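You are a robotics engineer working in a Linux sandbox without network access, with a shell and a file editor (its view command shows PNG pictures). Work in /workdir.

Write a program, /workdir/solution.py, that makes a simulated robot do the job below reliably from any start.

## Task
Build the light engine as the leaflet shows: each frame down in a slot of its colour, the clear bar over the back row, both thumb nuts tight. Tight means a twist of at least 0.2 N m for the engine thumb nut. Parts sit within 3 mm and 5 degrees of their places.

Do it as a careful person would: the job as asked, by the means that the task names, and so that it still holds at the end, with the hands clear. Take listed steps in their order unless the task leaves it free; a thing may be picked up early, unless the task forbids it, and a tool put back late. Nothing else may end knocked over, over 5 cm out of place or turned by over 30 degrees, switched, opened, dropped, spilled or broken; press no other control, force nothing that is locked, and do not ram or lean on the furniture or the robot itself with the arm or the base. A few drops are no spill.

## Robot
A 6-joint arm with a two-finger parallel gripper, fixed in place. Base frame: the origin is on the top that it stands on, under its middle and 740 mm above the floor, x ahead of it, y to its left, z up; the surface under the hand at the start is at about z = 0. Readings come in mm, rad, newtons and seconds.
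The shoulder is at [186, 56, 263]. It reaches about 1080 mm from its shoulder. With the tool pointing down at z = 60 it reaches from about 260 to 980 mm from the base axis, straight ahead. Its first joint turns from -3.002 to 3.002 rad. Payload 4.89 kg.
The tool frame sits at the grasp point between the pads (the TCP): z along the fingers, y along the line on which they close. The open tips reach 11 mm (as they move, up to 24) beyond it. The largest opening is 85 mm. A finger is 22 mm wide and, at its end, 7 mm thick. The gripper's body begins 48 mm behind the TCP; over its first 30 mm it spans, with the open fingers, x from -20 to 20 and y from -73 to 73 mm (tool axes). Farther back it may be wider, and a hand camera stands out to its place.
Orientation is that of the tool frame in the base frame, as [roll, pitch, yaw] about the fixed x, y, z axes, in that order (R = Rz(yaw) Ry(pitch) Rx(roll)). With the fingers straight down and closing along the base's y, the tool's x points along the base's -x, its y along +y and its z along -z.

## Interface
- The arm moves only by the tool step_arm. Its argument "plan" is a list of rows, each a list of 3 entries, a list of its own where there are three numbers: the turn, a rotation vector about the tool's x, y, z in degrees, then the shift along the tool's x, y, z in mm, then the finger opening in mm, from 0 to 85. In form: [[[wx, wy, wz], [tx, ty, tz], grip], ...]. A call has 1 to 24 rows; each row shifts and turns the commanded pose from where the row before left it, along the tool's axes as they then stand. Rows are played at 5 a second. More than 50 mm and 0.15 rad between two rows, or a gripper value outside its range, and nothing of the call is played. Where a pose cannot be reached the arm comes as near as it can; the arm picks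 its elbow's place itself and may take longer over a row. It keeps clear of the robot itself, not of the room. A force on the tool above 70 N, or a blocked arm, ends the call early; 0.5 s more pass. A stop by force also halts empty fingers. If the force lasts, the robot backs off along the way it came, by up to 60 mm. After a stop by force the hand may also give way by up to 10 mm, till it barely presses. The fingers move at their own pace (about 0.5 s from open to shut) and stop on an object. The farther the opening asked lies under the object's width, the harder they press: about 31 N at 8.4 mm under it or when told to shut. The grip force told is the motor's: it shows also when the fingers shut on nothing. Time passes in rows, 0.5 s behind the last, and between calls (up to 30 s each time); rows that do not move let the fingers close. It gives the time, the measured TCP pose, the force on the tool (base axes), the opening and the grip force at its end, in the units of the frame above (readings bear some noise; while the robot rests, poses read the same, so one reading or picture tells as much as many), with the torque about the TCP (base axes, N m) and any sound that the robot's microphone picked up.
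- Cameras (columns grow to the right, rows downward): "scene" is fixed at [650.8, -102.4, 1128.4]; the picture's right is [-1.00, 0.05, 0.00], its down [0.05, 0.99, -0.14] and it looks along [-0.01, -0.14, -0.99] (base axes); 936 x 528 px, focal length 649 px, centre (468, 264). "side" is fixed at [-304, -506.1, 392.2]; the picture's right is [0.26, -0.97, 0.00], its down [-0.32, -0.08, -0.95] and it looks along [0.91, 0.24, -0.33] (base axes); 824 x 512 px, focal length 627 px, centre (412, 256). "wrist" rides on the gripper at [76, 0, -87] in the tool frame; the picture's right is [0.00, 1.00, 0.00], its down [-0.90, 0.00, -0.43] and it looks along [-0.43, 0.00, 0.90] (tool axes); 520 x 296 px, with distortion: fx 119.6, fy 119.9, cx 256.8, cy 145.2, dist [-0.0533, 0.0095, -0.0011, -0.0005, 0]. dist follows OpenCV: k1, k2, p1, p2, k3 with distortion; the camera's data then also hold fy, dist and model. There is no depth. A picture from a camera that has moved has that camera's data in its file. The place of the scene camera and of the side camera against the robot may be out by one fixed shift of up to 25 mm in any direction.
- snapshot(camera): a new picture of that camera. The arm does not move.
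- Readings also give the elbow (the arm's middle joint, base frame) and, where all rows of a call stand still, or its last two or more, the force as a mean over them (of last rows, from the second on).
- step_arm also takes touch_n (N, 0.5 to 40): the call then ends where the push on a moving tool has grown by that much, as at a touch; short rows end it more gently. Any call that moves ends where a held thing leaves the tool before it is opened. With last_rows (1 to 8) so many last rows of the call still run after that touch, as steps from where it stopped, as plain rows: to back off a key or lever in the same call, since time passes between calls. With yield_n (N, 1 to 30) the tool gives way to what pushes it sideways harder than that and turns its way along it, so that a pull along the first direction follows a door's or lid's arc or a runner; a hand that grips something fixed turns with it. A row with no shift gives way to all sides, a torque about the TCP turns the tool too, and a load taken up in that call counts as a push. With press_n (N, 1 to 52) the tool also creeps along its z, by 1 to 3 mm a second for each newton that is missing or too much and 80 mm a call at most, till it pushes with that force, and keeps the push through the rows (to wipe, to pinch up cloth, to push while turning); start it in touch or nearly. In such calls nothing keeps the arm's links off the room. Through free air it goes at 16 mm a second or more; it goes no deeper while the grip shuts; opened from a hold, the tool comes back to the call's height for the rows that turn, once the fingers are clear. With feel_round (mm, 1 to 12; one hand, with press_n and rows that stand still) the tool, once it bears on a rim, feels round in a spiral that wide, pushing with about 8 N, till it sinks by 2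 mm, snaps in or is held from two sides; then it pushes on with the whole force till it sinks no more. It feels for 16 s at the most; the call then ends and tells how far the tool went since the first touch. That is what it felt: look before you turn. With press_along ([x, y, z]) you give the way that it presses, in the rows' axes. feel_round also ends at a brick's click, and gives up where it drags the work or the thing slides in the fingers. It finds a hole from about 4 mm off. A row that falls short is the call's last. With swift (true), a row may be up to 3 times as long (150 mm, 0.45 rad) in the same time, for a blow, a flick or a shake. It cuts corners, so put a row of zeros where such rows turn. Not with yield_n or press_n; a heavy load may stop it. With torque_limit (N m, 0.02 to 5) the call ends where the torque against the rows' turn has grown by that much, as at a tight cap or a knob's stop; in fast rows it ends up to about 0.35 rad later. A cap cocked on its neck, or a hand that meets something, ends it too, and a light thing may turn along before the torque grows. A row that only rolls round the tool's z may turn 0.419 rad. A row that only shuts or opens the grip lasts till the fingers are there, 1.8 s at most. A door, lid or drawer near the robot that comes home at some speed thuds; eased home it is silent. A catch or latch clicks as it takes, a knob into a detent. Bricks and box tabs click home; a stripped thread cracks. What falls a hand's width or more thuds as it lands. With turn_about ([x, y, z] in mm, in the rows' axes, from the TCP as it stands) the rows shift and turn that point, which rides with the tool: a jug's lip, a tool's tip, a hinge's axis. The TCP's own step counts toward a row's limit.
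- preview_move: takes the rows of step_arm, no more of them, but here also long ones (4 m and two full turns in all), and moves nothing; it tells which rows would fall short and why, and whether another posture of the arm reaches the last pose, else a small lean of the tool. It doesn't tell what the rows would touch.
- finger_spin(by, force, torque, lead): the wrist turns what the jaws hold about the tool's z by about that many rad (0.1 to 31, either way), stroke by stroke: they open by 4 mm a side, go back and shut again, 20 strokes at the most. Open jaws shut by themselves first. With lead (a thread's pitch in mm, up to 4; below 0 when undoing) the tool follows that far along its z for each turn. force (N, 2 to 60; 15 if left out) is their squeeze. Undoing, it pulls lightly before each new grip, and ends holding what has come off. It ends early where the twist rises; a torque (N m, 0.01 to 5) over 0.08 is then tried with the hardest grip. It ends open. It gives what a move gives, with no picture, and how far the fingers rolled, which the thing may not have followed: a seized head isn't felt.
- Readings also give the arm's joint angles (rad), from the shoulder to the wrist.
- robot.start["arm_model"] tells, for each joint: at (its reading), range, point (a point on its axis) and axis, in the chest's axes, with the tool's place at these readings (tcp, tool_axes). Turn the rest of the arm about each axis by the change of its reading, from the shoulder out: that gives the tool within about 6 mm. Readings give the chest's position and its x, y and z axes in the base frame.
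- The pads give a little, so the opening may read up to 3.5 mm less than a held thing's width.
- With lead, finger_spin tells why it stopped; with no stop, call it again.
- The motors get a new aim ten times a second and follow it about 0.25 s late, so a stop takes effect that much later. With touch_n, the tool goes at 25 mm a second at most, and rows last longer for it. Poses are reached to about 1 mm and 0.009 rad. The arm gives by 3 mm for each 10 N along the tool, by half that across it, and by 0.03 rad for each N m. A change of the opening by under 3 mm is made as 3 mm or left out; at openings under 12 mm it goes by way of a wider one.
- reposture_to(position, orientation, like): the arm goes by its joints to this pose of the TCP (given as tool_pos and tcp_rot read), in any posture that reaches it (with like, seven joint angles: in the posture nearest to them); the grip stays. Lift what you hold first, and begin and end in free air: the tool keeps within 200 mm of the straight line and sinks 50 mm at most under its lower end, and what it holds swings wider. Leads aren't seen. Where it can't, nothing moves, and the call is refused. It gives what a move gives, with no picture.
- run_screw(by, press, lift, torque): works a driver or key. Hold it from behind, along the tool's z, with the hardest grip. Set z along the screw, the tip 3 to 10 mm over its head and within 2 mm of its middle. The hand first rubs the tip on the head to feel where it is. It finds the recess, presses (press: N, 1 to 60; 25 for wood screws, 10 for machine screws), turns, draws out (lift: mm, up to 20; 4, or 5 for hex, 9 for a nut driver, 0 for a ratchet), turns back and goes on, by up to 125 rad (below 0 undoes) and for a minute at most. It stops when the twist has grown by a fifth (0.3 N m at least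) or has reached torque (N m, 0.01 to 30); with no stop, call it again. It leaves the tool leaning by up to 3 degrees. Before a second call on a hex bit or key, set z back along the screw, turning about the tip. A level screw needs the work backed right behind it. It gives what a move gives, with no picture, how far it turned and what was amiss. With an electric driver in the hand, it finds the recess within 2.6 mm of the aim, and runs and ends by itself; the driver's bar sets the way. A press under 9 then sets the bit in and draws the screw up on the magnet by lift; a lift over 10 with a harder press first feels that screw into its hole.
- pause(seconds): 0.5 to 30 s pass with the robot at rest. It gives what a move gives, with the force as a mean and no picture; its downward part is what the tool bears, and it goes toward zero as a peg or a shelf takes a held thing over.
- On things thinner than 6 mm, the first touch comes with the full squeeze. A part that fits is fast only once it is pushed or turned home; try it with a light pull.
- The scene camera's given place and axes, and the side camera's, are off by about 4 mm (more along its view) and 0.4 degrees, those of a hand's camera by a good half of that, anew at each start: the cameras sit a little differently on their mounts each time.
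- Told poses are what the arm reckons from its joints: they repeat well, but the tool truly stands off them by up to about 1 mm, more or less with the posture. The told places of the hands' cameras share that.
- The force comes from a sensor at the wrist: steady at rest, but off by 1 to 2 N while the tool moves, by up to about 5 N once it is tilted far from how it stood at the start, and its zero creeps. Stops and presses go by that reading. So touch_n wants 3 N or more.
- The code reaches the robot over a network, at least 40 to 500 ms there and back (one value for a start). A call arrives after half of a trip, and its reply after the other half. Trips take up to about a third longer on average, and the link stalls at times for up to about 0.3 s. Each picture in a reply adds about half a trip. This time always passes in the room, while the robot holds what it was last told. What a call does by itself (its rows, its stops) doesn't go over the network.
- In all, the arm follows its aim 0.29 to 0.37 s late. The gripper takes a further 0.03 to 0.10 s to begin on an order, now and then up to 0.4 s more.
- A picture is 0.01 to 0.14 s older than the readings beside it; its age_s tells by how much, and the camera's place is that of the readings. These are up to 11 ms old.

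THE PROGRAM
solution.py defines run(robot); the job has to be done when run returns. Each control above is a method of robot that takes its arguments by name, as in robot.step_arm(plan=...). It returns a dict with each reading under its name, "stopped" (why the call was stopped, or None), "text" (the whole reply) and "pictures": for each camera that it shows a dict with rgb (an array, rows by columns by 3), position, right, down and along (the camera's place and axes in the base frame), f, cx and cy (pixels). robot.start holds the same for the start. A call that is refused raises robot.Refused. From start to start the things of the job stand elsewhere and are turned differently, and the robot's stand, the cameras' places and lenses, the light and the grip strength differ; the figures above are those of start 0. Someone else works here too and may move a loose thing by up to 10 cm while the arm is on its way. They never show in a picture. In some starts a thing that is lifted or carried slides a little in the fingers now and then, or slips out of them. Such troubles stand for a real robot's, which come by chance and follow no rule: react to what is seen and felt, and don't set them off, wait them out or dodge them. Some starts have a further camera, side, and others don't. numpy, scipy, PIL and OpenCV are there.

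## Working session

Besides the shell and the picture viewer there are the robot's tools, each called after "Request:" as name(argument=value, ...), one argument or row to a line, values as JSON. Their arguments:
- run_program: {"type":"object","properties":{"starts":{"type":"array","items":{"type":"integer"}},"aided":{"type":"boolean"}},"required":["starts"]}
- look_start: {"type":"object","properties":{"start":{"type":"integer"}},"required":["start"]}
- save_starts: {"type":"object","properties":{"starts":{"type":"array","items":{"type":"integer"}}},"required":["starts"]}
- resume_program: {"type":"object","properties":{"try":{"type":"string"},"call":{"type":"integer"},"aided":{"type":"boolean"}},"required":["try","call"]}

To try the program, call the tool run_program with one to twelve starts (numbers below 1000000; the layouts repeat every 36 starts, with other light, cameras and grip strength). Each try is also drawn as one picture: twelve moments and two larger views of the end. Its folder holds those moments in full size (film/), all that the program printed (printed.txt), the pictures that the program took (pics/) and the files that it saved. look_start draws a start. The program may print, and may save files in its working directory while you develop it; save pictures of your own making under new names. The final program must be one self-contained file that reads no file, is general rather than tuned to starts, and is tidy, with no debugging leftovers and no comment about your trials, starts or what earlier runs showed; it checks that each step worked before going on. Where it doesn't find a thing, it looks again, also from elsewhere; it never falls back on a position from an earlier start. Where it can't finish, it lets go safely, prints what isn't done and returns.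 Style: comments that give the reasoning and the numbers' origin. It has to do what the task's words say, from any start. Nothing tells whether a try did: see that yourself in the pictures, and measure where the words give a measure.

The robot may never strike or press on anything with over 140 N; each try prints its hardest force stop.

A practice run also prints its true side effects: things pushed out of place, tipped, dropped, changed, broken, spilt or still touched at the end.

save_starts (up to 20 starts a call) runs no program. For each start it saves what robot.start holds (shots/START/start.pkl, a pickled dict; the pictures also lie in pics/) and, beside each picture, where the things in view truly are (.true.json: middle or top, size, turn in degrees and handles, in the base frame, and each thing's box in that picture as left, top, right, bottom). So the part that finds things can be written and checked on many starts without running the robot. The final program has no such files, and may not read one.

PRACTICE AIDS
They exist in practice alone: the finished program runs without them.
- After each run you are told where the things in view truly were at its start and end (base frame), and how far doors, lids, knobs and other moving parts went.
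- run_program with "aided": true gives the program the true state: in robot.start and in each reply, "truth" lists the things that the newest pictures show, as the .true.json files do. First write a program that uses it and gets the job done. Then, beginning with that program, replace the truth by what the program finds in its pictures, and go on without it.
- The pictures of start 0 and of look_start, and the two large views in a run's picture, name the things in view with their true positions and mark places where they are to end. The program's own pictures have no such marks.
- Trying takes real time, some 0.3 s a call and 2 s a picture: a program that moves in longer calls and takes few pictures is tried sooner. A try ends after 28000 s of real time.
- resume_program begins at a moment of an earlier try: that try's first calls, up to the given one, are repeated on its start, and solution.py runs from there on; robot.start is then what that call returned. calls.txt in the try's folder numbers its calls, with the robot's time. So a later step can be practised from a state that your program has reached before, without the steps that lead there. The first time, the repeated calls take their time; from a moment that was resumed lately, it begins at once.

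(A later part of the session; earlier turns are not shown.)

```bash
cd /workdir && ls && wc -l src/*.py && cat src/job.py
```

```text
base_x.py
cal12.pkl
cfg.py
cols.pkl
dev.py
dl.py
drop.py
eng_scene.pkl
f.sh
fit1.pkl
geo.py
inhand.pkl
lay
leaf.py
lg.sh
mk.py
model0.py
model1.py
model2.py
mont.py
obs.pkl
old
pics
runs
shapefit.py
shots
solution.py
src
start0
sv.py
sz.py
t1.py
t10.py
t11.py
t12.py
t13.py
t14.py
t15.py
t16.py
t17.py
t18.py
t19.py
t2.py
t20.py
t21.py
t22.py
t23.py
t24.py
t25.py
t26.py
t3.py
t4.py
t5.py
t6.py
t7.py
t8.py
t9.py
tt.py
v
x1.py
x10.py
x2.py
x3.py
x4.py
x5.py
x6.py
x7.py
x8.py
x9.py
xbase.py
  141 src/arm.py
  256 src/eyes.py
  111 src/fallen.py
  263 src/job.py
  215 src/models.py
  234 src/plan.py
  307 src/sight.py
  264 src/vision.py
  123 src/world.py
 1914 total
from eyes import *

# ---------------------------------------------------------------------------------------------
# The job.
# ---------------------------------------------------------------------------------------------

class Job(Survey):
    def ways_on(self, part, seat):
        """Where a part may go next, best first, as (holder, poses, steepest lean of the hand): its
        seat, or else a place where it can be taken anew with a better grip."""
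        world, kind, near = self.world, part.kind, self.arm.T[:3, 3] if part.T is None else part.middle()
        yield world.engine, [world.engine.T @ seat], 50
        if part.name in FRAME_COLOURS:
            for rack in sorted(world.racks, key=lambda rack: np.linalg.norm(rack.T[:3, 3] - near)):
                yield rack, [P for r, P in world.empty_pockets() if r is rack], STEEPEST
        # Upright is best; what lies upside down gets there by way of its side.
        for rests in (RESTS[:1], RESTS[1:5], RESTS[5:]):
            yield None, self.planner.table_poses(part, near, [R for R in rests if kind.is_steady(R)]), STEEPEST

    def over(self, T, body, entry=0.0):
        """The pose above T from which the hand looks and goes down."""
        return self.planner.raised(lifted(T, max(LIFT * (entry == 0), entry + 10)), body, CRUISE)

    def choose(self, part, seat):
        """The best Move for a part, of those that the robot can carry out; None if there is none."""
        planner = self.planner
        for holder, goals, steepest in self.ways_on(part, seat):
            for _ in range(5):
                move = goals and planner.transfer(part, goals, self.arm.T, steepest)
                if not move:
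                    break
                body = Boxes([(pose(), hand_shape(move.width)), (inv(move.G), part.solids)])
                up, across = lifted(move.pick.T, LIFT), self.over(move.place.T, body, part.kind.entry)
                fetch = planner.route(self.arm.T, up, hand_boxes(move.pick.opening), planner.obstacles())
                bring = planner.route(up, across, body, planner.obstacles([part]))
                if fetch is None or not self.arm.allows(fetch + [move.pick.T]):
                    planner.barred.append(move.pick.T)
                elif bring is None or not self.arm.allows(fetch + bring + [move.place.T]):
                    planner.barred.append(move.place.T)
                else:
                    move.holder = holder
                    return move
        return None

    def inspect(self, part, move):
        """Settles a part's pose from the posture in which it will be taken, so that the arm's own
        errors cancel. False if it isn't there."""
        world = self.world
        self.arm.grip(move.pick.opening)
        if not self.travel(self.over(move.pick.T, self.body())):
            self.planner.barred.append(move.pick.T)
            return False
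        view, point = self.picture(), part.middle()
        if part.rack:
            self.settle_rack(part.rack, [view])
        self.refresh(view, point)
        if part.T is None:
            return False
        T, matches = fit([view], world.bodies([part]), part.solids, part.T, (1.5, 1.5, 0, 0, 0, 1.5), pose(part.middle()), (1, 0.5, 0))
        if presence([view], world.bodies([part]), part.solids, T) > 0.2:
            part.T = T
            return part.name != 'fan' or self.read_label(part, view)
        if part.rack:
            self.find_rack(part.rack)
            point = part.middle()
        part.lose(point, part.tumbled)
        return False

    def read_label(self, fan, view):
        """The fan's outline doesn't tell its front from its back; only the label on its hub does."""
        side = label_side(view, fan.T)
        for yaw in self.yaws_from(yaw_of(fan.T) + 90, 2):
            if side == 0:
                side = sum(label_side(v, fan.T) for v in self.look(fan.middle(), 75, [yaw, yaw + 30, yaw - 30], 30, -15))
        if side > 0:
            fan.T = fan.T @ HALF_TURN[1]
        return side != 0

    def retreat(self):
        self.arm.go(self.planner.raised(lifted(self.arm.T, LIFT), self.body(), 0), 15)

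    def pick(self, part, move):
        """Takes a part and lifts it; False if the hand doesn't find it as it was seen."""
        arm, stance = self.arm, move.pick
        if abs(arm.opening - stance.opening) > 1:
            arm.grip(stance.opening)
        if not self.travel(lifted(stance.T, LIFT)):
            self.planner.barred.append(stance.T)
            return False
        arm.creep(stance.T, 4, 5)
        if arm.T[2, 3] - stance.T[2, 3] < 2:
            arm.grip(0)
            # The pads give, so the opening reads up to 3.5 mm under the width.
            if -3.5 < arm.width - move.width < 2.5:
                # The pads have centred and squared the part; only along their faces does it lie as it stood.
                self.held, self.G, arm.load = part, nudged(move.G, offset(stance.T, arm.T) * (1, 0, 1, 0, 1, 0)), arm.width
                part.T = part.rack = None
                if not arm.creep(lifted(arm.T, LIFT), 5, 15):
                    return True
                self.held = None
            arm.grip(stance.opening)
        self.planner.barred.append(stance.T)
        part.lose(apply(stance.T @ inv(move.G), part.kind.centre), tumbled=True)
        self.retreat()
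        return False

    def aim(self, holder, target, trust):
        """Looks at the part in the hand and at its place, and gives the tool pose that brings it there.
        Parts slide down in the fingers; otherwise the grip as it was taken is known better than a
        picture tells it, unless that differs clearly or is to be trusted."""
        world, part, view = self.world, self.held, self.view()
        load = self.arm.T @ inv(self.G)
        if holder:
            others = world.bodies([holder] + world.load_of(holder)) + [(load, part.solids)]
            seen = fit([view], others, world.loaded(holder), holder.T, (1, 1, 0.3, 0, 0, 0.15), softs=(1, 0.5, 0))[0]
            target = seen @ inv(holder.T) @ target
        seen = fit([view], world.bodies(), part.solids, load, (2, 0.3, 3, 0.3, 4, 0.5), self.arm.T)[0]
        moved = apply(seen, part.kind.centre) - apply(load, part.kind.centre)
        if not (trust or np.linalg.norm(moved[:2]) > 2.5 or np.linalg.norm(offset(load, seen)[3:]) > 0.1):
            seen = lifted(load, moved[2])
        return target @ inv(seen) @ self.arm.T

    def lower(self, goal, entry):
        """Lowers the part in the hand till it bears; True if it has then gone in by most of `entry`."""
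        arm = self.arm
        arm.go(lifted(goal, arm.T[2, 3] - goal[2, 3]))
        arm.creep(lifted(goal, entry + 5), 5, 6)
        for feel in (True, False):
            # Friction in a guide can stop the hand early, so it pushes on for as long as the part sinks.
            for _ in range(3):
                before = arm.T[2, 3]
                arm.creep(lifted(goal, -6), 1.5, 8)
                if arm.T[2, 3] < goal[2, 3] + 1 or before - arm.T[2, 3] < 0.4:
                    break
            if arm.T[2, 3] - goal[2, 3] < 0.45 * entry:
                return True
            if feel:
                arm.play([arm.T] * 2, press_n=9, feel_round=3, press_along=(-arm.T[2, :3]).tolist())
                goal = pose((*arm.T[:2, 3], goal[2, 3]), arm.T[:3, :3])
        return False

    def place(self, move):
        """Brings the part in the hand to its place and lets it go; False if it is still in the hand."""
        arm, part = self.arm, self.held
        target, entry = move.place.T @ inv(move.G), part.kind.entry
        above = self.over(move.place.T, self.body(), entry)
        for attempt in range(4):
            if not self.travel(above):
                break
            # The bar's holes lie so far apart that the least turn in the fingers matters.
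            goal = self.aim(move.holder, target, attempt % 2 != (part.tumbled or part.name == 'bar'))
            if np.linalg.norm(offset(goal, move.place.T)[3:]) > 0.06 and not self.planner.stance(goal, move.width, 6, self.planner.obstacles()):
                break
            if self.lower(goal, entry if move.holder else 12):
                arm.grip(move.place.opening)
                self.held, part.T, part.fitted = None, target, move.holder is self.world.engine
                part.rack, part.tumbled = None if part.fitted else move.holder, target[2, 2] < 0.99 and not part.fitted
                self.retreat()
                return True
            arm.shift((0, 0, above[2, 3] - arm.T[2, 3]), 5)
        self.planner.barred.append(move.place.T)
        return False

    def unload(self):
        """Sets down whatever is in the hand on a free spot, just as it is held."""
        arm, part = self.arm, self.held
        for x, y in self.planner.free_spots(part, arm.T[:3, 3]):
            for yaw in (0, 45, -45, 90, -90):
                T = pose((x, y, 0), rot_z(yaw) @ arm.T[:3, :3])
                if self.travel(self.planner.raised(T, self.body(), CRUISE)):
                    arm.creep(lifted(arm.T, -hand_boxes(round(arm.width)).heights(arm.T).min()), 4, 5)
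                    arm.grip(min(arm.width + 20, 85))
                    self.held = None
                    part.lose(arm.T[:3, 3].copy(), tumbled=True)
                    return self.retreat()
        raise Failure(f'there is no way to set the {part.name} part down')

    def after_slip(self):
        """Rises with the fingers still shut, so that they brush nothing."""
        part, self.held = self.held, None
        part.lose(self.arm.T[:3, 3].copy(), tumbled=True)
        self.arm.go(self.planner.raised(self.arm.T, self.body(), CRUISE + 25), 10, touch_n=15)
        if self.arm.width > 2:
            self.held = part
            self.unload()

    def stands_fitted(self, part, views):
        """Whether the views show a part in its seat, within the 3 mm and 5 degrees that are allowed."""
        others = self.world.bodies([part])
        T = fit(views, others, part.solids, part.T, (1.5, 1.5, 2, 1.5, 1.5, 1.5), pose(part.middle()), (1, 0.5, 0))[0]
        return presence(views, others, part.solids, T) > 0.25 and np.linalg.norm(apply(T, part.kind.centre) - part.middle()) < 3

    def advance(self, part, seat):
        """One try at bringing a part to its seat, or nearer to that."""
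        world = self.world
        if part.T is None:
            self.search(part)
            if part.kind.apart(part.T, world.engine.T @ seat) < 3 and part.name != 'fan':
                part.T, part.fitted = world.engine.T @ seat, True
                return
        move = self.choose(part, seat)
        if move and not self.inspect(part, move):
            return
        move = move and self.choose(part, seat)
        if not move:
            # What was barred may not be in the way once the part has been looked at again.
            self.planner.barred.clear()
            part.lose(part.middle(), tumbled=True)
        elif self.pick(part, move):
            if not self.place(move):
                self.unload()
            elif part.fitted and not self.stands_fitted(part, [self.view()]):
                part.lose(part.middle(), tumbled=True)

    def install(self, part, seat):
        self.planner.barred.clear()
        for _ in range(10):
            try:
                self.advance(part, seat)
            except Slip:
                self.after_slip()
            if part.fitted:
                return
        raise Failure(f'the {part.name} part does not go into its place')

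    def tighten(self, nut):
        """Runs a nut down its stud and tightens it."""
        arm, planner, world = self.arm, self.planner, self.world
        # The finger tips end just under the knurled head, and the wrist starts from the middle of its range.
        tools = [hand(nut.T[:3, 3] + (0, 0, 9 + tip(25)), yaw) for yaw in range(0, 360, 30)]
        arm.grip(39)
        T = next((T for T in sorted(tools, key=lambda T: abs(self.kin.to_wrist(T)[5])) if self.travel(lifted(T, 30))), None)
        if T is None:
            raise Failure('the hand cannot be brought over a thumb nut')
        arm.creep(T, 3, 5)
        stopped = None
        for _ in range(5):
            # Half as much again as the 0.2 N m that count as tight; the thread's pitch is 1 mm.
            stopped = arm.read(self.robot.finger_spin(by=12.5, force=15, lead=1.0, torque=0.3))
            if stopped:
                break
        arm.opening = 39
        self.retreat()
        nut.T = lifted(nut.T, POST_TOP + 3 - nut.T[2, 3])
        return 'torque asked' in (stopped or '') and self.stands_fitted(nut, [self.view()])

    def build(self):
        self.survey()
        for part, (_, seat) in zip(self.world.parts, self.world.steps):
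            self.install(part, seat)
            if part.name == 'nut' and not self.tighten(part):
                raise Failure('a thumb nut is not tight')
        self.arm.grip(85)
        views = [view for yaw in self.yaws_from(yaw_of(self.world.engine.T), 2) for view in self.look(self.world.engine.T[:3, 3], 130, [yaw + 90])]
        print([p.name for p in self.world.parts if not self.stands_fitted(p, views)])


def run(robot):
    job = Job(robot)
    try:
        job.build()
    except (Failure, robot.Refused) as reason:
        print('Not done:', reason)
```

```bash
cd /workdir && cat src/plan.py && cat lg.sh dl.py mk.py cfg.py drop.py
```

```text
from world import *

# ---------------------------------------------------------------------------------------------
# Choosing grips and routes.
# ---------------------------------------------------------------------------------------------

CRUISE = 60.0    # everything that moves keeps this height on its way: no loose part stands taller than 56 mm
LIFT = 45.0      # a part is drawn straight up by this much, out of any pocket and past its neighbours
STEEPEST = 68.0  # degrees that the hand can lean before its wrist comes too near the table


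class Grips:
    """Every way to hold a kind of part: the tool's pose G in the part's frame, the width between the
    pads and a cost."""

    def __init__(self, kind):
        rows = []
        for pinch in kind.pinches:
            weight = apply(inv(pinch.T), kind.centre)[[0, 2]]
            for turn in np.radians(np.arange(0, 360, 7.5)):
                axes = np.array([[np.cos(turn), np.sin(turn)], [np.sin(turn), -np.cos(turn)]])
                (a, b), (a0, b0) = axes @ pinch.bear.T, axes @ weight
                sides, depths = a0 + np.arange(-24, 25, 3.0), b.min() + np.arange(3.5, 38, 2.0)

                def under_pad(points, value=1.0):
                    a, b = axes @ points.T
                    return ((np.abs(a - sides[:, None]) < 11) * value) @ ((b < depths[:, None]) & (b > depths[:, None] - 37.5)).T

                area = under_pad(pinch.bear)
                mid_a, mid_b = (under_pad(pinch.bear, c) / np.maximum(area, 1) for c in (a, b))
                # A good hold is large, lies in the middle of the pad and near the part's own middle.
                cost = (pinch.cost + 3 * np.maximum(1 - area / pinch.area, 0) + 0.05 * np.abs(mid_a - sides[:, None])
                        + 0.03 * np.abs(mid_a - a0) + 0.01 * np.abs(mid_b - b0))
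                usable = area > np.minimum(0.3 * pinch.area, 45)
                if pinch.spare is not None:
                    usable &= under_pad(pinch.spare) == 0
                frame = pinch.T @ pose(R=rot([0, np.pi - turn, 0]))
                for i, j in zip(*np.nonzero(usable & (cost < cost.min() + 2.5))):
                    G = frame @ pose((-sides[i], 0, depths[j] - tip(pinch.width)))
                    rows += [(G @ S, pinch.width, cost[i, j]) for S in HALF_TURN]
        self.G, self.width, self.cost = (np.array(column) for column in zip(*rows))
        self.own = Boxes([(pose(), kind.solids)])

    def widest(self, g):
        """By how much the jaws can open from a grip with no other piece of the part in the hand's way; 0 if not at all."""
        def is_clear(slack):
            return self.own.gaps(hand_boxes(self.width[g] + slack, self.width[g] + 2), self.G[g], 3).min() > 0.3
        return max(itertools.takewhile(is_clear, (6, 10, 14)), default=0)


@functools.lru_cache(None)
def grips_of(kind):
    return Grips(kind)


@functools.lru_cache(None)
def hand_boxes(opening, shut=None):
    return Boxes([(pose(), hand_shape(opening, shut))])


def tilt_of(T):
    """Degrees between the fingers and straight down."""
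    return np.degrees(np.arccos(np.clip(-T[..., 2, 2], -1, 1)))


def lean_cost(tilt):
    return 0.025 * tilt + 0.0004 * tilt ** 2


@functools.lru_cache(None)
def hand_points(width):
    """Points on the hand as it comes down round a part of that width, denser on the pads."""
    solids = hand_shape(width + 6, width)
    return np.concatenate([apply(s.T, (HULL if k < 2 else CORNERS) * s.half) for k, s in enumerate(solids)])


class Stance:
    """The hand round a part: tool pose, the opening with which it comes and goes, and a cost."""

    def __init__(self, T, opening, cost):
        self.T, self.opening, self.cost = T, opening, cost


class Move:
    """One transfer: the grip G and its width, where it is taken and where it is let go."""

    def __init__(self, G, width, pick, place):
        self.G, self.width, self.pick, self.place = G, width, pick, place
        self.holder = None    # the engine or rack that takes the part; None for the bare table


class Planner:
    def __init__(self, world, kin):
        self.world, self.kin = world, kin
        self.barred = []    # tool poses that the robot has declined or where the hand met something

    def obstacles(self, but=()):
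        return Boxes(self.world.bodies(but))

    def arm_is_clear(self, T, obstacles):
        """The links beyond the shoulder keep 15 mm from the table and from all that stands on it."""
        balls = np.array([np.r_[a + (b - a) * f, r] for a, b, r in self.kin.links(T)[3:] for f in np.linspace(0, 1, 7)])
        return min((obstacles.distances(balls[:, :3]).min(1) - balls[:, 3]).min(), (balls[:, 2] - balls[:, 3]).min()) > 15

    def is_free(self, T, body, obstacles, margin=8.0, floor=CRUISE - 4):
        return (self.kin.reaches(T) and body.heights(T).min() > floor and obstacles.gaps(body, T, margin + 1).min() > margin
                and self.arm_is_clear(T, obstacles))

    def is_open(self, T, obstacles):
        """The arm gets there and LIFT above it, and nothing within 20 mm and 10 degrees is barred."""
        return (self.kin.reaches(T) and self.kin.reaches(lifted(T, LIFT)) and self.arm_is_clear(T, obstacles) and not any(
            np.linalg.norm(T[:3, 3] - B[:3, 3]) < 20 and np.trace(T[:3, :3].T @ B[:3, :3]) > 2.97 for B in self.barred))

    def stance(self, T, width, widest, obstacles):
        """How the hand fits round a part with the tool at T; None if it doesn't."""
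        best = None
        for slack in range(6, widest + 1, 4):
            hand = hand_boxes(width + slack, width)
            # The table's height is known better than the places of the things on it.
            gap = min(obstacles.gaps(hand, T, 6).min(), 2 * hand.heights(T).min() + 0.5)
            if gap < 1.5:
                break
            cost = 0.06 * (6 - min(gap, 6)) ** 2 + 0.01 * (14 - slack) ** 2
            if best is None or cost < best.cost:
                best = Stance(T, width + slack, cost)
        if best is None or not self.is_open(T, obstacles):
            return None
        if min(obstacles.gaps(hand_boxes(best.opening), lifted(T, dz), 3).min() for dz in (20, LIFT, 80)) < 1.5:
            return None
        best.cost += lean_cost(tilt_of(T))
        return best

    def stances(self, poses, width, widest, obstacles, now):
        """Up to three stances among tool poses, tried in the order of how little the wrist has to roll."""
        roll = self.kin.to_wrist(now)[5]
        poses = sorted(poses, key=lambda T: abs(self.kin.to_wrist(T)[5] - roll) + lean_cost(tilt_of(T)))
        tries = (self.stance(T, width, widest, obstacles) for T in poses[:16])
        return list(itertools.islice(filter(None, tries), 3))

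    def sift(self, part, poses, steepest, among=True):
        """A quick test of the grips for each pose of a part, against the heights of what stands round
        it: the cost of the hand's lean, or infinity where the hand can't come down."""
        grips, poses = grips_of(part.kind), np.array([T @ S for T in poses for S in part.kind.turns])
        poses = poses[np.unique(np.round(poses, 3) + 0.0, axis=0, return_index=True)[1]]
        lo, hi = poses[:, :2, 3].min(0) - 170, poses[:, :2, 3].max(0) + 170
        top = skyline(self.world.bodies([part]), np.dstack(np.meshgrid(*map(np.arange, lo, hi, (2, 2)), indexing='ij')))
        top = cv2.erode(top, np.ones((2, 2), np.uint8))
        costs = np.full((len(poses), len(grips.G)), np.inf)
        for row, T in zip(costs, poses):
            tilts = np.degrees(np.arccos(np.clip(-grips.G[:, :3, 2] @ T[2, :3], -1, 1)))
            for width in set(grips.width):
                chosen = np.flatnonzero((tilts < steepest) & (grips.width == width) & among)
                tools = T @ grips.G[chosen]
                X = hand_points(width) @ tools[:, :3, :3].transpose(0, 2, 1) + tools[:, None, :3, 3]
                i, j = np.moveaxis(np.clip((X[..., :2] - lo) / 2 + 1, 0, np.array(top.shape) - 1).astype(int), -1, 0)
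                chosen = chosen[np.all(X[..., 2] > top[i, j] + 0.5, axis=1)]
                row[chosen] = lean_cost(tilts[chosen])
        return poses, costs

    def transfer(self, part, goals, now, steepest):
        """The best Move that takes a part from where it lies to one of the goal poses, where the hand
        may lean by `steepest` degrees; None if there is none."""
        grips, obstacles = grips_of(part.kind), self.obstacles([part])
        starts, ups = self.sift(part, [part.T], STEEPEST)
        ends, downs = self.sift(part, goals, steepest, np.isfinite(ups).any(0))
        bound = grips.cost + ups.min(0) + downs.min(0)
        best, least, budget, known = None, np.inf, 600, {}

        def is_open(T):
            """Remembered for like poses, since many grips differ by a few mm only."""
            key = np.round(T[:3] * (20, 20, 20, 1 / 15)).astype(int).tobytes()
            if key not in known:
                known[key] = self.is_open(T, obstacles)
            return known[key]

        for g in np.argsort(bound):
            if bound[g] >= least - 0.02 or budget <= 0:
                break
            G, width = grips.G[g], grips.width[g]
            options = [list(filter(is_open, poses[np.isfinite(costs[:, g])] @ G)) for poses, costs in ((starts, ups), (ends, downs))]
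            widest = grips.widest(g) if all(options) else 0
            if widest:
                budget -= 1 if best is None else 6
                picks = self.stances(options[0], width, widest, obstacles, now)
                places = picks and self.stances(options[1], width, widest, obstacles, picks[0].T)
                for pick, place in itertools.product(picks, places):
                    rolls = [self.kin.to_wrist(T)[5] for T in (now, pick.T, place.T)]
                    cost = grips.cost[g] + pick.cost + place.cost + 0.02 * np.abs(np.diff(rolls)).sum()
                    if cost < least:
                        best, least = Move(inv(part.T) @ pick.T, width, pick, place), cost
        return best

    def free_spots(self, part, near):
        """Places (x, y) on the bare table, well within reach, with most room round them and not far to go."""
        world = self.world
        X = np.dstack(np.meshgrid(*map(np.arange, world.bench.min(0), world.bench.max(0), (30, 30)), [0.0])).reshape(-1, 3)
        out = np.linalg.norm((X - self.kin.base)[:, :2], axis=1)
        X = X[world.on_bench(X, 60) & (out > 380) & (out < 780)]
        room = self.obstacles([part]).distances(X + (0, 0, 15)).min(1)
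        cost = (np.linalg.norm(X - near, axis=1) + np.linalg.norm(X - world.engine.T[:3, 3], axis=1)
                - 6 * np.minimum(room, part.kind.radius + 90))
        spots = []
        for p in X[np.argsort(cost), :2]:
            if len(spots) < 2 and all(np.linalg.norm(p - q) > 120 for q in spots):
                spots.append(p)
        return spots

    def table_poses(self, part, near, rests):
        """Poses in which a part lies on one of the rests at a free spot, 25 mm or more from all else."""
        obstacles, own = self.obstacles([part]), grips_of(part.kind).own
        poses = [part.kind.lying(rot_z(yaw) @ R, *p) for p in self.free_spots(part, near) for R in rests for yaw in range(0, 360, 45)]
        return [T for T in poses if obstacles.gaps(own, T, 26).min() > 25]

    def raised(self, T, body, height, pull=0):
        """T lifted until the body's lowest point has that height, and drawn towards the middle of the
        arm's range (560 mm out) by `pull`, or by as much more as brings it within reach."""
        T = lifted(T, max(0.0, height - body.heights(T).min()))
        out = np.r_[(T[:3, 3] - self.kin.base)[:2], 0]
        far = np.linalg.norm(out)
        tries = (pose(out / far * np.clip(560 - far, -d, d)) @ T for d in range(pull, 260, 10))
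        return next((P for P in tries if self.kin.reaches(P)), T)

    def route(self, A, B, body, obstacles):
        """The corners of the lowest clear way from A to B: up, across and down. None if there is none."""
        def is_clear(P, Q, *limits):
            return all(self.is_free(T, body, obstacles, *limits) for T in self.kin.way(P, Q, 12, 0.08))

        if is_clear(A, B):
            return [B]
        for height, pull in sorted(itertools.product(CRUISE + np.arange(0, 330, 15), (0, 50, 100)), key=lambda t: t[0] + 1.4 * t[1]):
            a, b = self.raised(A, body, height, pull), self.raised(B, body, height, pull)
            if self.is_free(a, body, obstacles) and is_clear(a, b) and is_clear(A, a, 0.5, 0) and is_clear(b, B, 0.5, 0):
                return [a, b, B]
        return None
#!/bin/bash
# lg.sh RUN.START part-index [sed range]: the log of one part's install, short
d=runs/$(printf %03d ${1%.*})_start${1#*.}
awk -v k="$2" '/^ *> install/{c++} c==k' $d/log.txt | grep -vE "> (refresh|aim|stands_fitted|choose|inspect|pick|place|lower)|< (refresh|aim)" | sed 's/^ *//; s/ step  rows/ r/; s/ t[0-9]* (/ (/; s/  */ /g; s/\[[0-9.]*s\]//' | cut -c1-${W:-170} | sed -n "${3:-p}"
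import sys,glob,pickle,time; sys.path.insert(0,'/workdir/src')
from job import *
from mont import mont
cv2.setNumThreads(1)
np.set_printoptions(suppress=True,precision=2,linewidth=200)
DEG=np.array([1,1,1,57.3,57.3,57.3])
def rundir(r): return glob.glob('/workdir/runs/%03d_*'%r)[0] if isinstance(r,int) else '/workdir/runs/%03d_start%s'%(int(r.split('.')[0]),r.split('.')[1])
class Fake:
    def snapshot(s,camera): return {'pictures':{camera:s.picture}}
def restore(j,st):
    w=j.world;w.engine.T=st['engine'];w.leaflet.T=st['leaflet'];w.bench=st['bench'];j.mount=st['mount'];j.scene=st['scene'] if 'scene' in st else st['fixed'].get('scene')
    for r,T in zip(w.racks,st['racks']): r.T=T
    for p,d in zip(w.parts,st['parts']):
        p.__dict__.update(d);p.rack=None if d['rack'] is None else w.racks[d['rack']]
    j.held=None if st['held'] is None else w.parts[st['held']];j.G=st['G'];j.arm.T=st['T'];j.arm.width=st['width'];j.arm.opening=st['opening']
def raw(r,n): return pickle.load(open(rundir(r)+'/view%03d.pkl'%n,'rb'))
def load(r,n,j=None):
    d=raw(r,n)
    if j is None:
        f=Fake();f.start=pickle.load(open(rundir(r)+'/start.pkl','rb'));j=Job(f)
    restore(j,d['state']);j.robot.picture=d['picture']
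    return j,j.view(d['camera'])
def P(T): return 'None' if T is None else '(%.1f %.1f %.1f y%.1f u%.1f)' % (*T[:3, 3], yaw_of(T), np.degrees(np.arccos(np.clip(T[2, 2], -1, 1))))
def draw(v,bodies,k=3,win=None,edges=True):
    win=win or whole(v);x0,y0,x1,y1=win
    im=cv2.resize(np.clip(v.rgb[y0:y1,x0:x1],0,255).astype(np.uint8),None,fx=k,fy=k,interpolation=cv2.INTER_CUBIC)
    if edges:
        lab=render(v,bodies,win,k)[0];e=np.zeros(lab.shape,bool);e[1:]|=lab[1:]!=lab[:-1];e[:,1:]|=lab[:,1:]!=lab[:,:-1]
        im[e]=(im[e]*0.4+np.array((255,0,255))*0.6)
        m=cv2.resize(v.valid[y0:y1,x0:x1],None,fx=k,fy=k,interpolation=cv2.INTER_NEAREST)==0;im[m]=im[m]//2+np.array((0,0,60),np.uint8)
    return im[:,:,::-1].copy()
import sys,re
files=['src/%s.py'%n for n in 'vision arm models world sight fallen plan eyes job'.split()]+sys.argv[1:]
out=[re.sub(r'^from (vision|arm|models|world|sight|fallen|plan|eyes|job) import \*\n','',open(f).read(),flags=re.M).strip('\n') for f in files]
open('solution.py','w').write('\n\n\n'.join(out)+'\n')
ONLY=range(20); DROP={'*':0.35,'prism':.6,'fan':.6,'lens':.6,'bar':.4,'nut':.4}
# ---- development only: lets parts fall on purpose, and goes on after a failure ----
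_rng = np.random.default_rng()
_todo = {}
_travel = Rig.travel
def _travel2(self, goal):
    part = self.held
    if part and _todo.get(id(part), 0) > 0:
        _todo[id(part)] -= 1
        corners = self.planner.route(self.arm.T, goal, self.body(), self.planner.obstacles())
        poses = [T for A, B in zip([self.arm.T] + corners, corners) for T in self.kin.way(A, B, 30.0)]
        k = _rng.integers(0, len(poses)) + 1
        while k > 20:
            self.arm.play(poses[:10]); poses = poses[10:]; k -= 10
        rows = self.arm.rows(poses[:k + 2])
        for row in rows[k - 1:]: row[2] = min(85.0, self.arm.width + 14)
        self.arm.load = None
        self.arm.read(self.robot.step_arm(plan=rows))
        _say('DROPPED', part.name, _p(self.arm.T))
        self.arm.grip(0)
        raise Slip
    return _travel(self, goal)
Rig.travel = _travel2
_install = Job.install
def _install2(self, part, seat):
    k = self.world.parts.index(part)
    if k not in ONLY: return
    _todo[id(part)] = int(_rng.random() < DROP.get(part.name, DROP['*']))
    t = self.robot.last.get('time'); n = self.robot.n
    try:
        _install(self, part, seat)
        _say('RESULT', k, part.name, 'ok', self.robot.n - n)
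    except Failure as e:
        _say('RESULT', k, part.name, 'FAILED', e); print('FAILED', k, e)
        if self.held: self.held = None; self.arm.grip(60)
        part.T = None; part.tumbled = True
Job.install = _install2
_tighten = Job.tighten
Job.tighten = lambda self, nut: _tighten(self, nut) if nut.fitted else True
_sf = Job.stands_fitted
Job.stands_fitted = lambda self, p, v: p.T is not None and _sf(self, p, v)
```

```bash
cd /workdir && cat src/eyes.py src/fallen.py
```

```text
from fallen import *
from plan import *
from arm import *

# ---------------------------------------------------------------------------------------------
# Looking about.
# ---------------------------------------------------------------------------------------------

class Failure(Exception):
    """The job can't be carried on."""


class Rig:
    """The arm with its cameras: moves along clear routes and takes pictures in true places."""

    def __init__(self, robot):
        self.robot, self.arm, self.world = robot, Arm(robot), World()
        self.kin = self.arm.kin
        self.planner = Planner(self.world, self.kin)
        self.mount = np.zeros(6)    # how the hand camera sits off its told place
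        self.scene = None           # the true place of the scene camera
        self.held = self.G = None   # the part in the hand, and the tool's pose in that part's frame

    def view(self, camera='wrist'):
        view = View(self.robot.snapshot(camera=camera)['pictures'][camera])
        if camera == 'wrist':
            view.T = nudged(view.T, self.mount)
        elif self.scene is not None:
            view.T = self.scene
        mask_robot(view, self.world, self.kin, self.arm.T, self.arm.width, 2 if camera == 'wrist' else 8)
        return view

    def picture(self, camera='wrist'):
        """A view whose colours can be compared with PAINT."""
        view = self.view(camera)
        balance(view, self.world)
        return view

    def body(self):
        """What rides on the wrist, in the tool frame."""
        if self.held:
            return Boxes([(pose(), hand_shape(self.arm.width)), (inv(self.G), self.held.solids)])
        return hand_boxes(round(min(max(self.arm.width, self.arm.opening), 85)))

    def travel(self, goal):
        """Goes to a pose by a clear route; False if there is none or the arm doesn't get there."""
        corners = self.planner.route(self.arm.T, goal, self.body(), self.planner.obstacles())
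        if corners is None or not self.arm.allows(corners):
            return False
        for T in corners:
            if not self.arm.is_at(T, 1.5) and (self.arm.go(T, 30.0 if self.held else 45.0) or not self.arm.is_at(T, 6)):
                return False
        return True

    def yaws_from(self, yaw, count):
        """Sides spread evenly from `yaw`, those nearest to the camera's present one first."""
        return sorted(yaw + np.arange(count) * 360 / count, key=lambda y: -np.cos(np.radians(y - yaw_of(self.arm.T))))

    def go_over(self, point, height, yaws, aside=0.0, tilt=0.0):
        """Brings the hand camera over a point, on the first side of `yaws` where there is room. With
        `aside` the fingers stay that far beyond the point, so that they don't hide it."""
        body, obstacles, found = self.body(), self.planner.obstacles(), []
        for (k, yaw), lean, dz in itertools.product(enumerate(yaws), (0, 20, -20, 40, -40), (0, 40, 100)):
            T = hand((point[0], point[1], 0), yaw, tilt + lean) @ pose((-aside, 0, -height - dz))
            if self.planner.is_free(T, body, obstacles, 12):
                found.append((k + abs(lean) / 10 + dz / 40, T))
        return any(self.travel(T) for _, T in sorted(found, key=lambda f: f[0])[:4])

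    def look(self, *where):
        """A list with the picture from go_over's place, or an empty one if the hand can't get there."""
        return [self.picture()] if self.go_over(*where) else []


class Survey(Rig):
    """Finds out where everything stands."""

    def find_engine_in_scene(self):
        """The engine's rough pose. If the arm hides it, the arm swings aside at its present height."""
        for swing in (0.0, 0.5, -1.0):
            if swing:
                self.arm.go(self.kin.from_wrist(self.kin.to_wrist(self.arm.T) + (swing, 0, 0, 0, 0, 0)), touch_n=5)
            view = self.view('scene')
            score, T = find_engine(view, flat(*ray_point(view, view.c, 0)[:2]), 400, range(0, 360, 4))
            if score > 0.6:
                self.world.engine.T = fit([view], [], self.world.engine.solids, T, (20, 20, 0, 0, 0, 5), softs=(3, 3, 2, 1))[0]
                return view
        raise Failure('the engine is not to be seen')

    def align(self, view):
        """Moves the scene camera's place until its picture agrees with where the engine is."""
        engine = self.world.engine
        seen = find_engine(view, engine.T, 40, (-2, 0, 2))[1]
        seen = fit([view], [], engine.solids, seen, (20, 20, 0, 0, 0, 5), softs=(3, 2))[0]
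        view.T = engine.T @ inv(seen) @ view.T
        seen = fit([view], [], engine.solids, engine.T, (20, 20, 20, 0.5, 0.5, 0.5), view.T, (2, 1, 0.5, 0.5))[0]
        self.scene = view.T = engine.T @ inv(seen) @ view.T
        balance(view, self.world)
        self.world.leaflet.T = find_leaflet(view, self.world)

    def calibrate(self):
        """The engine, seen from four sides, gives both its own pose and the hand camera's true place."""
        engine = self.world.engine
        views = [self.view() for yaw in self.yaws_from(yaw_of(engine.T), 4) if self.go_over(engine.T[:3, 3], 130, [yaw, yaw + 30, yaw - 30])]
        if len(views) < 3:
            raise Failure('the hand camera cannot be brought over the engine')
        # The tall posts can mislead the correlation in one view, so all start from the median.
        rough = nudged(engine.T, np.median([offset(engine.T, find_engine(v, engine.T, 48, range(-4, 5, 2))[1]) for v in views], axis=0))
        engine.T, seen = fit(views, [], engine.solids, rough, (10, 10, 0, 0, 0, 3), softs=(3, 2, 1.5))[0], []
        for view in views:
            T = fit([view], [], engine.solids, engine.T, (5, 5, 3, 0.5, 0.5, 1), softs=(2, 1.5, 1))[0]
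            T, (match,) = fit([view], [], engine.solids, T, (20, 20, 20, 5, 5, 5), softs=(1, 0.5, 0, 0))
            # Beyond the picture's own scatter, told tool poses are off by some 0.2 mm and 0.04 degrees.
            scatter = 9 * np.linalg.inv(match.normal()[0]) + np.diag([0.2 ** 2] * 3 + [0.0007 ** 2] * 3)
            seen.append((view.T, inv(T) @ view.T, np.linalg.cholesky(np.linalg.inv(scatter)).T))

        def misses(x):
            T = engine.T @ flat(x[6], x[7], 0, x[8])
            return np.concatenate([firm @ offset(T @ local, nudged(told, x[:6])) for told, local, firm in seen] + [x[:3] / 3, x[3:6] / 0.006])

        x = least_squares(misses, np.zeros(9), x_scale='jac', loss='cauchy', f_scale=2.0).x
        self.mount, engine.T = x[:6], engine.T @ flat(x[6], x[7], 0, x[8])

    def sweep(self, near):
        """Ever more views: from both sides of a point, then from all round the engine. Each comes with one
        by the scene camera, since the arm now hides another part of the table."""
        across = self.arm.T[:3, 1] * (70, 70, 0)
        around = apply(self.world.engine.T, [(x, y, 0) for x in (-380, 0, 380) for y in (-260, 40)])
        for point in [near + across, near - across] + sorted(around, key=lambda p: np.linalg.norm(p - near)):
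            yield self.look(point, 140, self.yaws_from(yaw_of(self.arm.T), 4), 20) + [self.picture('scene')]

    def unplaced(self):
        """The things that should stand upright on the table, but it isn't known where."""
        parts = [p for p in self.world.parts if not (p.tumbled or p is self.held or p.name in FRAME_COLOURS)]
        return [t for t in self.world.racks + parts if t.T is None]

    def note(self, view):
        """Enters those of them that a view shows."""
        for thing, T in spot(view, self.world, self.unplaced()).items():
            thing.T = T

    def refresh(self, view, point):
        """Settles the upright parts on the table round a point, and looks for those that have been moved."""
        world = self.world
        for part in world.parts:
            if part.T is None or part.rack or part.fitted or part.tumbled or np.linalg.norm(part.middle() - point) > 110 + part.kind.radius:
                continue
            others = world.bodies([part])
            shape = Silhouette(part.solids, [Evidence(view, others)])
            T = shape.climb(part.T, (4, 4, 0, 0, 0, 4))
            inside, marks = next(shape.draw(T, 0))
            if shape.share(T) > 0.6:
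                part.T = fit([view], others, part.solids, T, (4, 4, 0, 0, 0, 6))[0]
            elif marks[inside].sum() < -0.3 * inside.sum():
                part.lose(part.middle(), tumbled=False)
        if self.unplaced():
            self.note(view)

    def rack_views(self, rack):
        """One view over each half of a rack, with the fingers beside it, so that all frames show their tops."""
        yaws = self.yaws_from(yaw_of(rack.T), 2)
        yaws += [yaw + turn for yaw in yaws for turn in (40, -40)]
        return [view for y in (-70, 70) for view in self.look(apply(rack.T, (0, y, 0)), 100, yaws, 45)]

    def fit_rack(self, rack, solids, views):
        """The pose of a rack. Its pockets repeat every 36 mm, so the fit starts from several places along it."""
        others = self.world.bodies([rack] + self.world.load_of(rack))
        tries = [fit(views, others, solids, rack.T @ flat(0, y), (10, 10, 0, 0, 0, 4), softs=(4, 3, 2, 1))[0] for y in range(-36, 37, 18)]
        T = tries[np.argmin(misfit(views, others, solids, tries)[:, 0])]
        return fit(views, others, solids, T, (3, 3, 0, 0, 0, 1), softs=(1, 0.5, 0))

    def read_racks(self):
        """Reads the colour of each frame's top, and shares the leaflet's colours out among the pockets."""
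        frames = [Solid(s.paint.replace('white', str(k)), P @ s.T, 2 * s.half) for k, P in enumerate(POCKETS) for s in frame_shape('white')]
        pockets = []
        for rack in self.world.racks:
            views = self.rack_views(rack)
            if not views:
                raise Failure('the hand camera cannot be brought over a rack')
            rack.T, matches = self.fit_rack(rack, rack.solids + frames, views)
            pockets += [(rack, P, top_colour(matches, str(k))) for k, P in enumerate(POCKETS)]
        parts = [p for p in self.world.parts if p.name in FRAME_COLOURS]
        for i, j in zip(*linear_sum_assignment([[colour_miss(colour, p.name) for p in parts] for *_, colour in pockets])):
            rack, P, _ = pockets[i]
            parts[j].rack, parts[j].T = rack, rack.T @ P

    def survey(self):
        world = self.world
        scene = self.find_engine_in_scene()
        self.align(scene)
        self.calibrate()
        self.align(scene)
        self.note(scene)
        sweep = self.sweep(apply(world.engine.T, (0, -100, 0)))
        while self.unplaced() and (views := next(sweep, None)):
            for view in views[::-1]:
                self.note(view)
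        if any(rack.T is None for rack in world.racks):
            raise Failure('a rack of frames is not to be seen')
        self.read_racks()
        for part in self.unplaced():
            part.lose(world.engine.T[:3, 3], tumbled=False)

    def settle_rack(self, rack, views):
        """Racks stand loose and shift a little as frames are drawn or dropped."""
        world = self.world
        others = world.bodies([rack] + world.load_of(rack))
        world.move_rack(rack, fit(views, others, world.loaded(rack), rack.T, (3, 3, 0, 0, 0, 1), softs=(2, 1, 0.5))[0])

    def find_rack(self, rack):
        """Finds a rack that may have been moved, with all that stands in it."""
        world = self.world
        ghost = Thing('loaded rack', world.loaded(rack))
        for view in itertools.chain.from_iterable(itertools.islice(self.sweep(rack.T[:3, 3]), 3)):
            found = spot(view, world, [ghost], [rack] + world.load_of(rack))
            if found and np.linalg.norm(found[ghost][:3, 3] - rack.T[:3, 3]) < 130:
                world.move_rack(rack, min((found[ghost] @ S for S in HALF_TURN), key=lambda T: np.linalg.norm(offset(rack.T, T)[3:])))
                break
        world.move_rack(rack, self.fit_rack(rack, ghost.solids, self.rack_views(rack))[0])

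    def examine(self, part, point):
        """Looks closely at a point from three sides, and enters the part if it lies there."""
        world, kind = self.world, part.kind
        height = 45 + max(kind.radius, point[2])
        views = [view for yaw in self.yaws_from(yaw_of(self.arm.T), 3) for view in self.look(point, height, [yaw, yaw + 30, yaw - 30], 30, -15)]
        if len(views) < 2:
            return False
        for rack in world.racks:
            if np.linalg.norm(rack.T[:3, 3] - point) < 170:
                self.settle_rack(rack, views)
        pockets = world.empty_pockets() if part.name in FRAME_COLOURS else []
        seats = [world.engine.T @ seat for k, seat in world.steps if k is kind or (pockets and k.name in FRAME_COLOURS)]
        T = locate(kind, views, world.bodies(), point, [P for _, P in pockets] + seats)
        if presence(views, world.bodies(), part.solids, T) < 0.45:
            return False
        part.T, part.tumbled = T, True
        part.rack = next((rack for rack, P in pockets if kind.apart(T, P) < 3), None)
        return True

    def search(self, part):
        """Finds a part that has fallen or isn't where it was."""
        world, views, tried = self.world, [], []
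        self.arm.grip(85)
        for station, new in enumerate(self.sweep(part.last)):
            views += new
            for view in new:
                self.refresh(view, part.last)
            if part.T is not None:
                return
            if station > 0:
                volume = Volume(part.kind, views, world.bodies(), world.bench.min(0), world.bench.max(0), 5.0)
                fresh = [p for p in volume.peaks(part.last) if all(np.linalg.norm((p - q)[:2]) > 25 for q in tried)]
                for point in fresh[:2]:
                    tried.append(point)
                    if self.examine(part, point):
                        return
        raise Failure(f'the {part.name} part is not to be found')
from sight import *

# ---------------------------------------------------------------------------------------------
# Finding a part that has fallen: it may lie any way up, and on or against anything.
# ---------------------------------------------------------------------------------------------

@functools.lru_cache(None)
def points_of(kind):
    """A hundred or two points that fill a part evenly, from its middle."""
    points, gap = [], min(kind.radius / 4, 14)
    for s, _ in telling(kind.solids):
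        axes = [np.linspace(-1, 1, int(2 * h / gap + 1.5) + 1) if h > 1 else [0] for h in s.half]
        X = np.stack(np.meshgrid(*axes), -1).reshape(-1, 3)
        if s.round:
            X[:, :2] /= np.maximum(np.hypot(X[:, 0], X[:, 1]), 1)[:, None]
        points.append(apply(s.T, X * s.half))
    return np.concatenate(points) - kind.centre


class Volume:
    """The marks that several views give for a kind of part, summed at a grid of points over the table."""

    def __init__(self, kind, views, bodies, lo, hi, step):
        self.kind, self.step = kind, step
        axes = [np.arange(a, b, step) for a, b in zip((*lo, step / 2), (*hi, 100))]
        self.X = np.stack(np.meshgrid(*axes, indexing='ij'), -1)
        self.top = skyline(bodies, self.X[:, :, 0, :2])
        rows = self.X.reshape(len(self.X), -1, 3)
        self.marks, self.seen = np.zeros((2,) + self.X.shape[:3], np.float32)
        for view in views:
            evidence = Evidence(view, bodies, anywhere=True)
            marks = np.max([evidence.marks(paint) for paint in {name for _, name in telling(kind.solids)}], 0)
            clear = apply(inv(view.T), rows)[..., 2] < sample(view, rows, evidence.depth) + step
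            self.marks += (clear * sample(view, rows, marks)).reshape(self.marks.shape)
            self.seen += (clear * sample(view, rows, evidence.counts)).reshape(self.marks.shape)

    def peaks(self, near):
        """The points round which the views agree best that there is such a part, best first."""
        height = self.X[..., 2] - cv2.dilate(self.top, np.ones((3, 3), np.uint8))[..., None]
        agreed = np.maximum(self.marks / (self.seen + 0.5) - 0.35, 0) * (height < 45)
        size = min(self.kind.radius, 40) / 2 / self.step
        score = blur(agreed.sum(2).astype(np.float32), size)
        score /= 1 + (np.linalg.norm(self.X[:, :, 0, :2] - near[:2], axis=2) / 200) ** 2
        tops = np.argwhere((score == cv2.dilate(score, np.ones((9, 9), np.uint8))) & (score > 0.01))
        return [np.r_[self.X[i, j, 0, :2], min(self.top[i, j], 30) + 10] for i, j in sorted(tops, key=lambda t: -score[tuple(t)])]

    def landings(self, turns, count):
        """Lets the part down at every place of the grid, in each of the turns; gives the poses that
        cover most marks, no two alike."""
        points, (nx, ny, nz) = points_of(self.kind), self.marks.shape
        rim = int(self.kind.radius / self.step) + 2
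        places = (np.arange(rim, nx - rim)[:, None] * ny + np.arange(rim, ny - rim)).ravel()
        # The grid is coarse, so a wall counts only from one step in.
        top, marks = cv2.erode(self.top, np.ones((3, 3), np.uint8)).ravel(), self.marks.reshape(-1, nz)
        found, poses = [], []
        for R in turns:
            d = points @ R.T
            cells = places[:, None] + np.round(d[:, :2] / self.step).astype(int) @ (ny, 1)
            z = (top[cells] - d[:, 2]).max(1)
            score = marks[cells, np.clip((z[:, None] + d[:, 2]) / self.step, 0, nz - 1).astype(int)].mean(1)
            k = np.argmax(score)
            found.append((score[k], pose((*self.X[:, :, 0].reshape(-1, 3)[places[k], :2], z[k]), R) @ pose(-self.kind.centre)))
        for _, T in sorted(found, key=lambda f: -f[0]):
            if len(poses) < count and all(self.kind.apart(T, P) > self.kind.radius / 3 for P in poses):
                poses.append(T)
        return poses


def twins(kind, T):
    """The poses in which a part fills nearly the same room as at T, but lies another way round."""
    hull = points_of(kind) + kind.centre
    middle, size = (hull.min(0) + hull.max(0)) / 2, np.ptp(hull, axis=0)
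    found = [T]
    for R in Rotation.create_group('O').as_matrix():
        P = T @ pose(middle, R) @ pose(-middle)
        if np.abs(np.abs(R) @ size - size).max() < 6.5 and all(kind.apart(P, Q) > 3 for Q in found):
            found.append(P)
    return found[1:]


def locate(kind, views, others, point, places):
    """The pose of a fallen part near a point, from close views. `places` are poses that it may have
    dropped into, such as pockets."""
    reach, step = 1.7 * kind.radius + 8, max(2.0, kind.radius / 30)
    volume = Volume(kind, views, others, point[:2] - reach, point[:2] + reach, step)
    level, free = (6, 6, 1.5, 0, 0, 12), (6, 6, 6, 12, 12, 12)

    def settled(T, spread, softs):
        return fit(views, others, kind.solids, T, spread, pose(apply(T, kind.centre)), softs)[0], spread

    def ranked(tries):
        # Leaning has three more ways to suit the pictures than lying level, so it has to suit them clearly better.
        loss = misfit(views, others, kind.solids, [T for T, _ in tries] + [None])[:, 0]
        gain = (loss[-1] - loss[:-1]) * [0.88 if spread is free else 1.0 for _, spread in tries]
        return [tries[k] for k in np.argsort(-gain)]

    yaws = np.arange(0, 360, min(10, 250 / kind.radius))
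    tries = [(T, level) for T in volume.landings([rot_z(yaw) @ R for R in RESTS for yaw in yaws], 5)]
    tries += [(T, free) for T in volume.landings(Rotation.random(2500, random_state=0).as_matrix(), 8)]
    tries += [(T, (1, 1, 1, 0, 0, 1)) for T in places if np.linalg.norm((apply(T, kind.centre) - point)[:2]) < 45]
    tries = ranked([settled(T, spread, (3, 2, 2, 1)) for T, spread in tries])[:3]
    tries += [(P, spread) for T, spread in tries[:2] for P in twins(kind, T)]
    tries = ranked([settled(T, spread, (2, 1, 0.5, 0)) for T, spread in tries])
    T, spread = tries[0]
    if spread is free:
        # A lean of a few degrees may be none at all.
        up = T[2, :3]
        face = np.eye(3)[np.argmax(np.abs(up))] * np.sign(up[np.argmax(np.abs(up))])
        upright = T @ pose(kind.centre, rot(np.cross(face, up))) @ pose(-kind.centre)
        T, spread = ranked([settled(T, free, (0.5, 0, 0)), settled(upright, level, (1, 0.5, 0))])[0]
    return T
```

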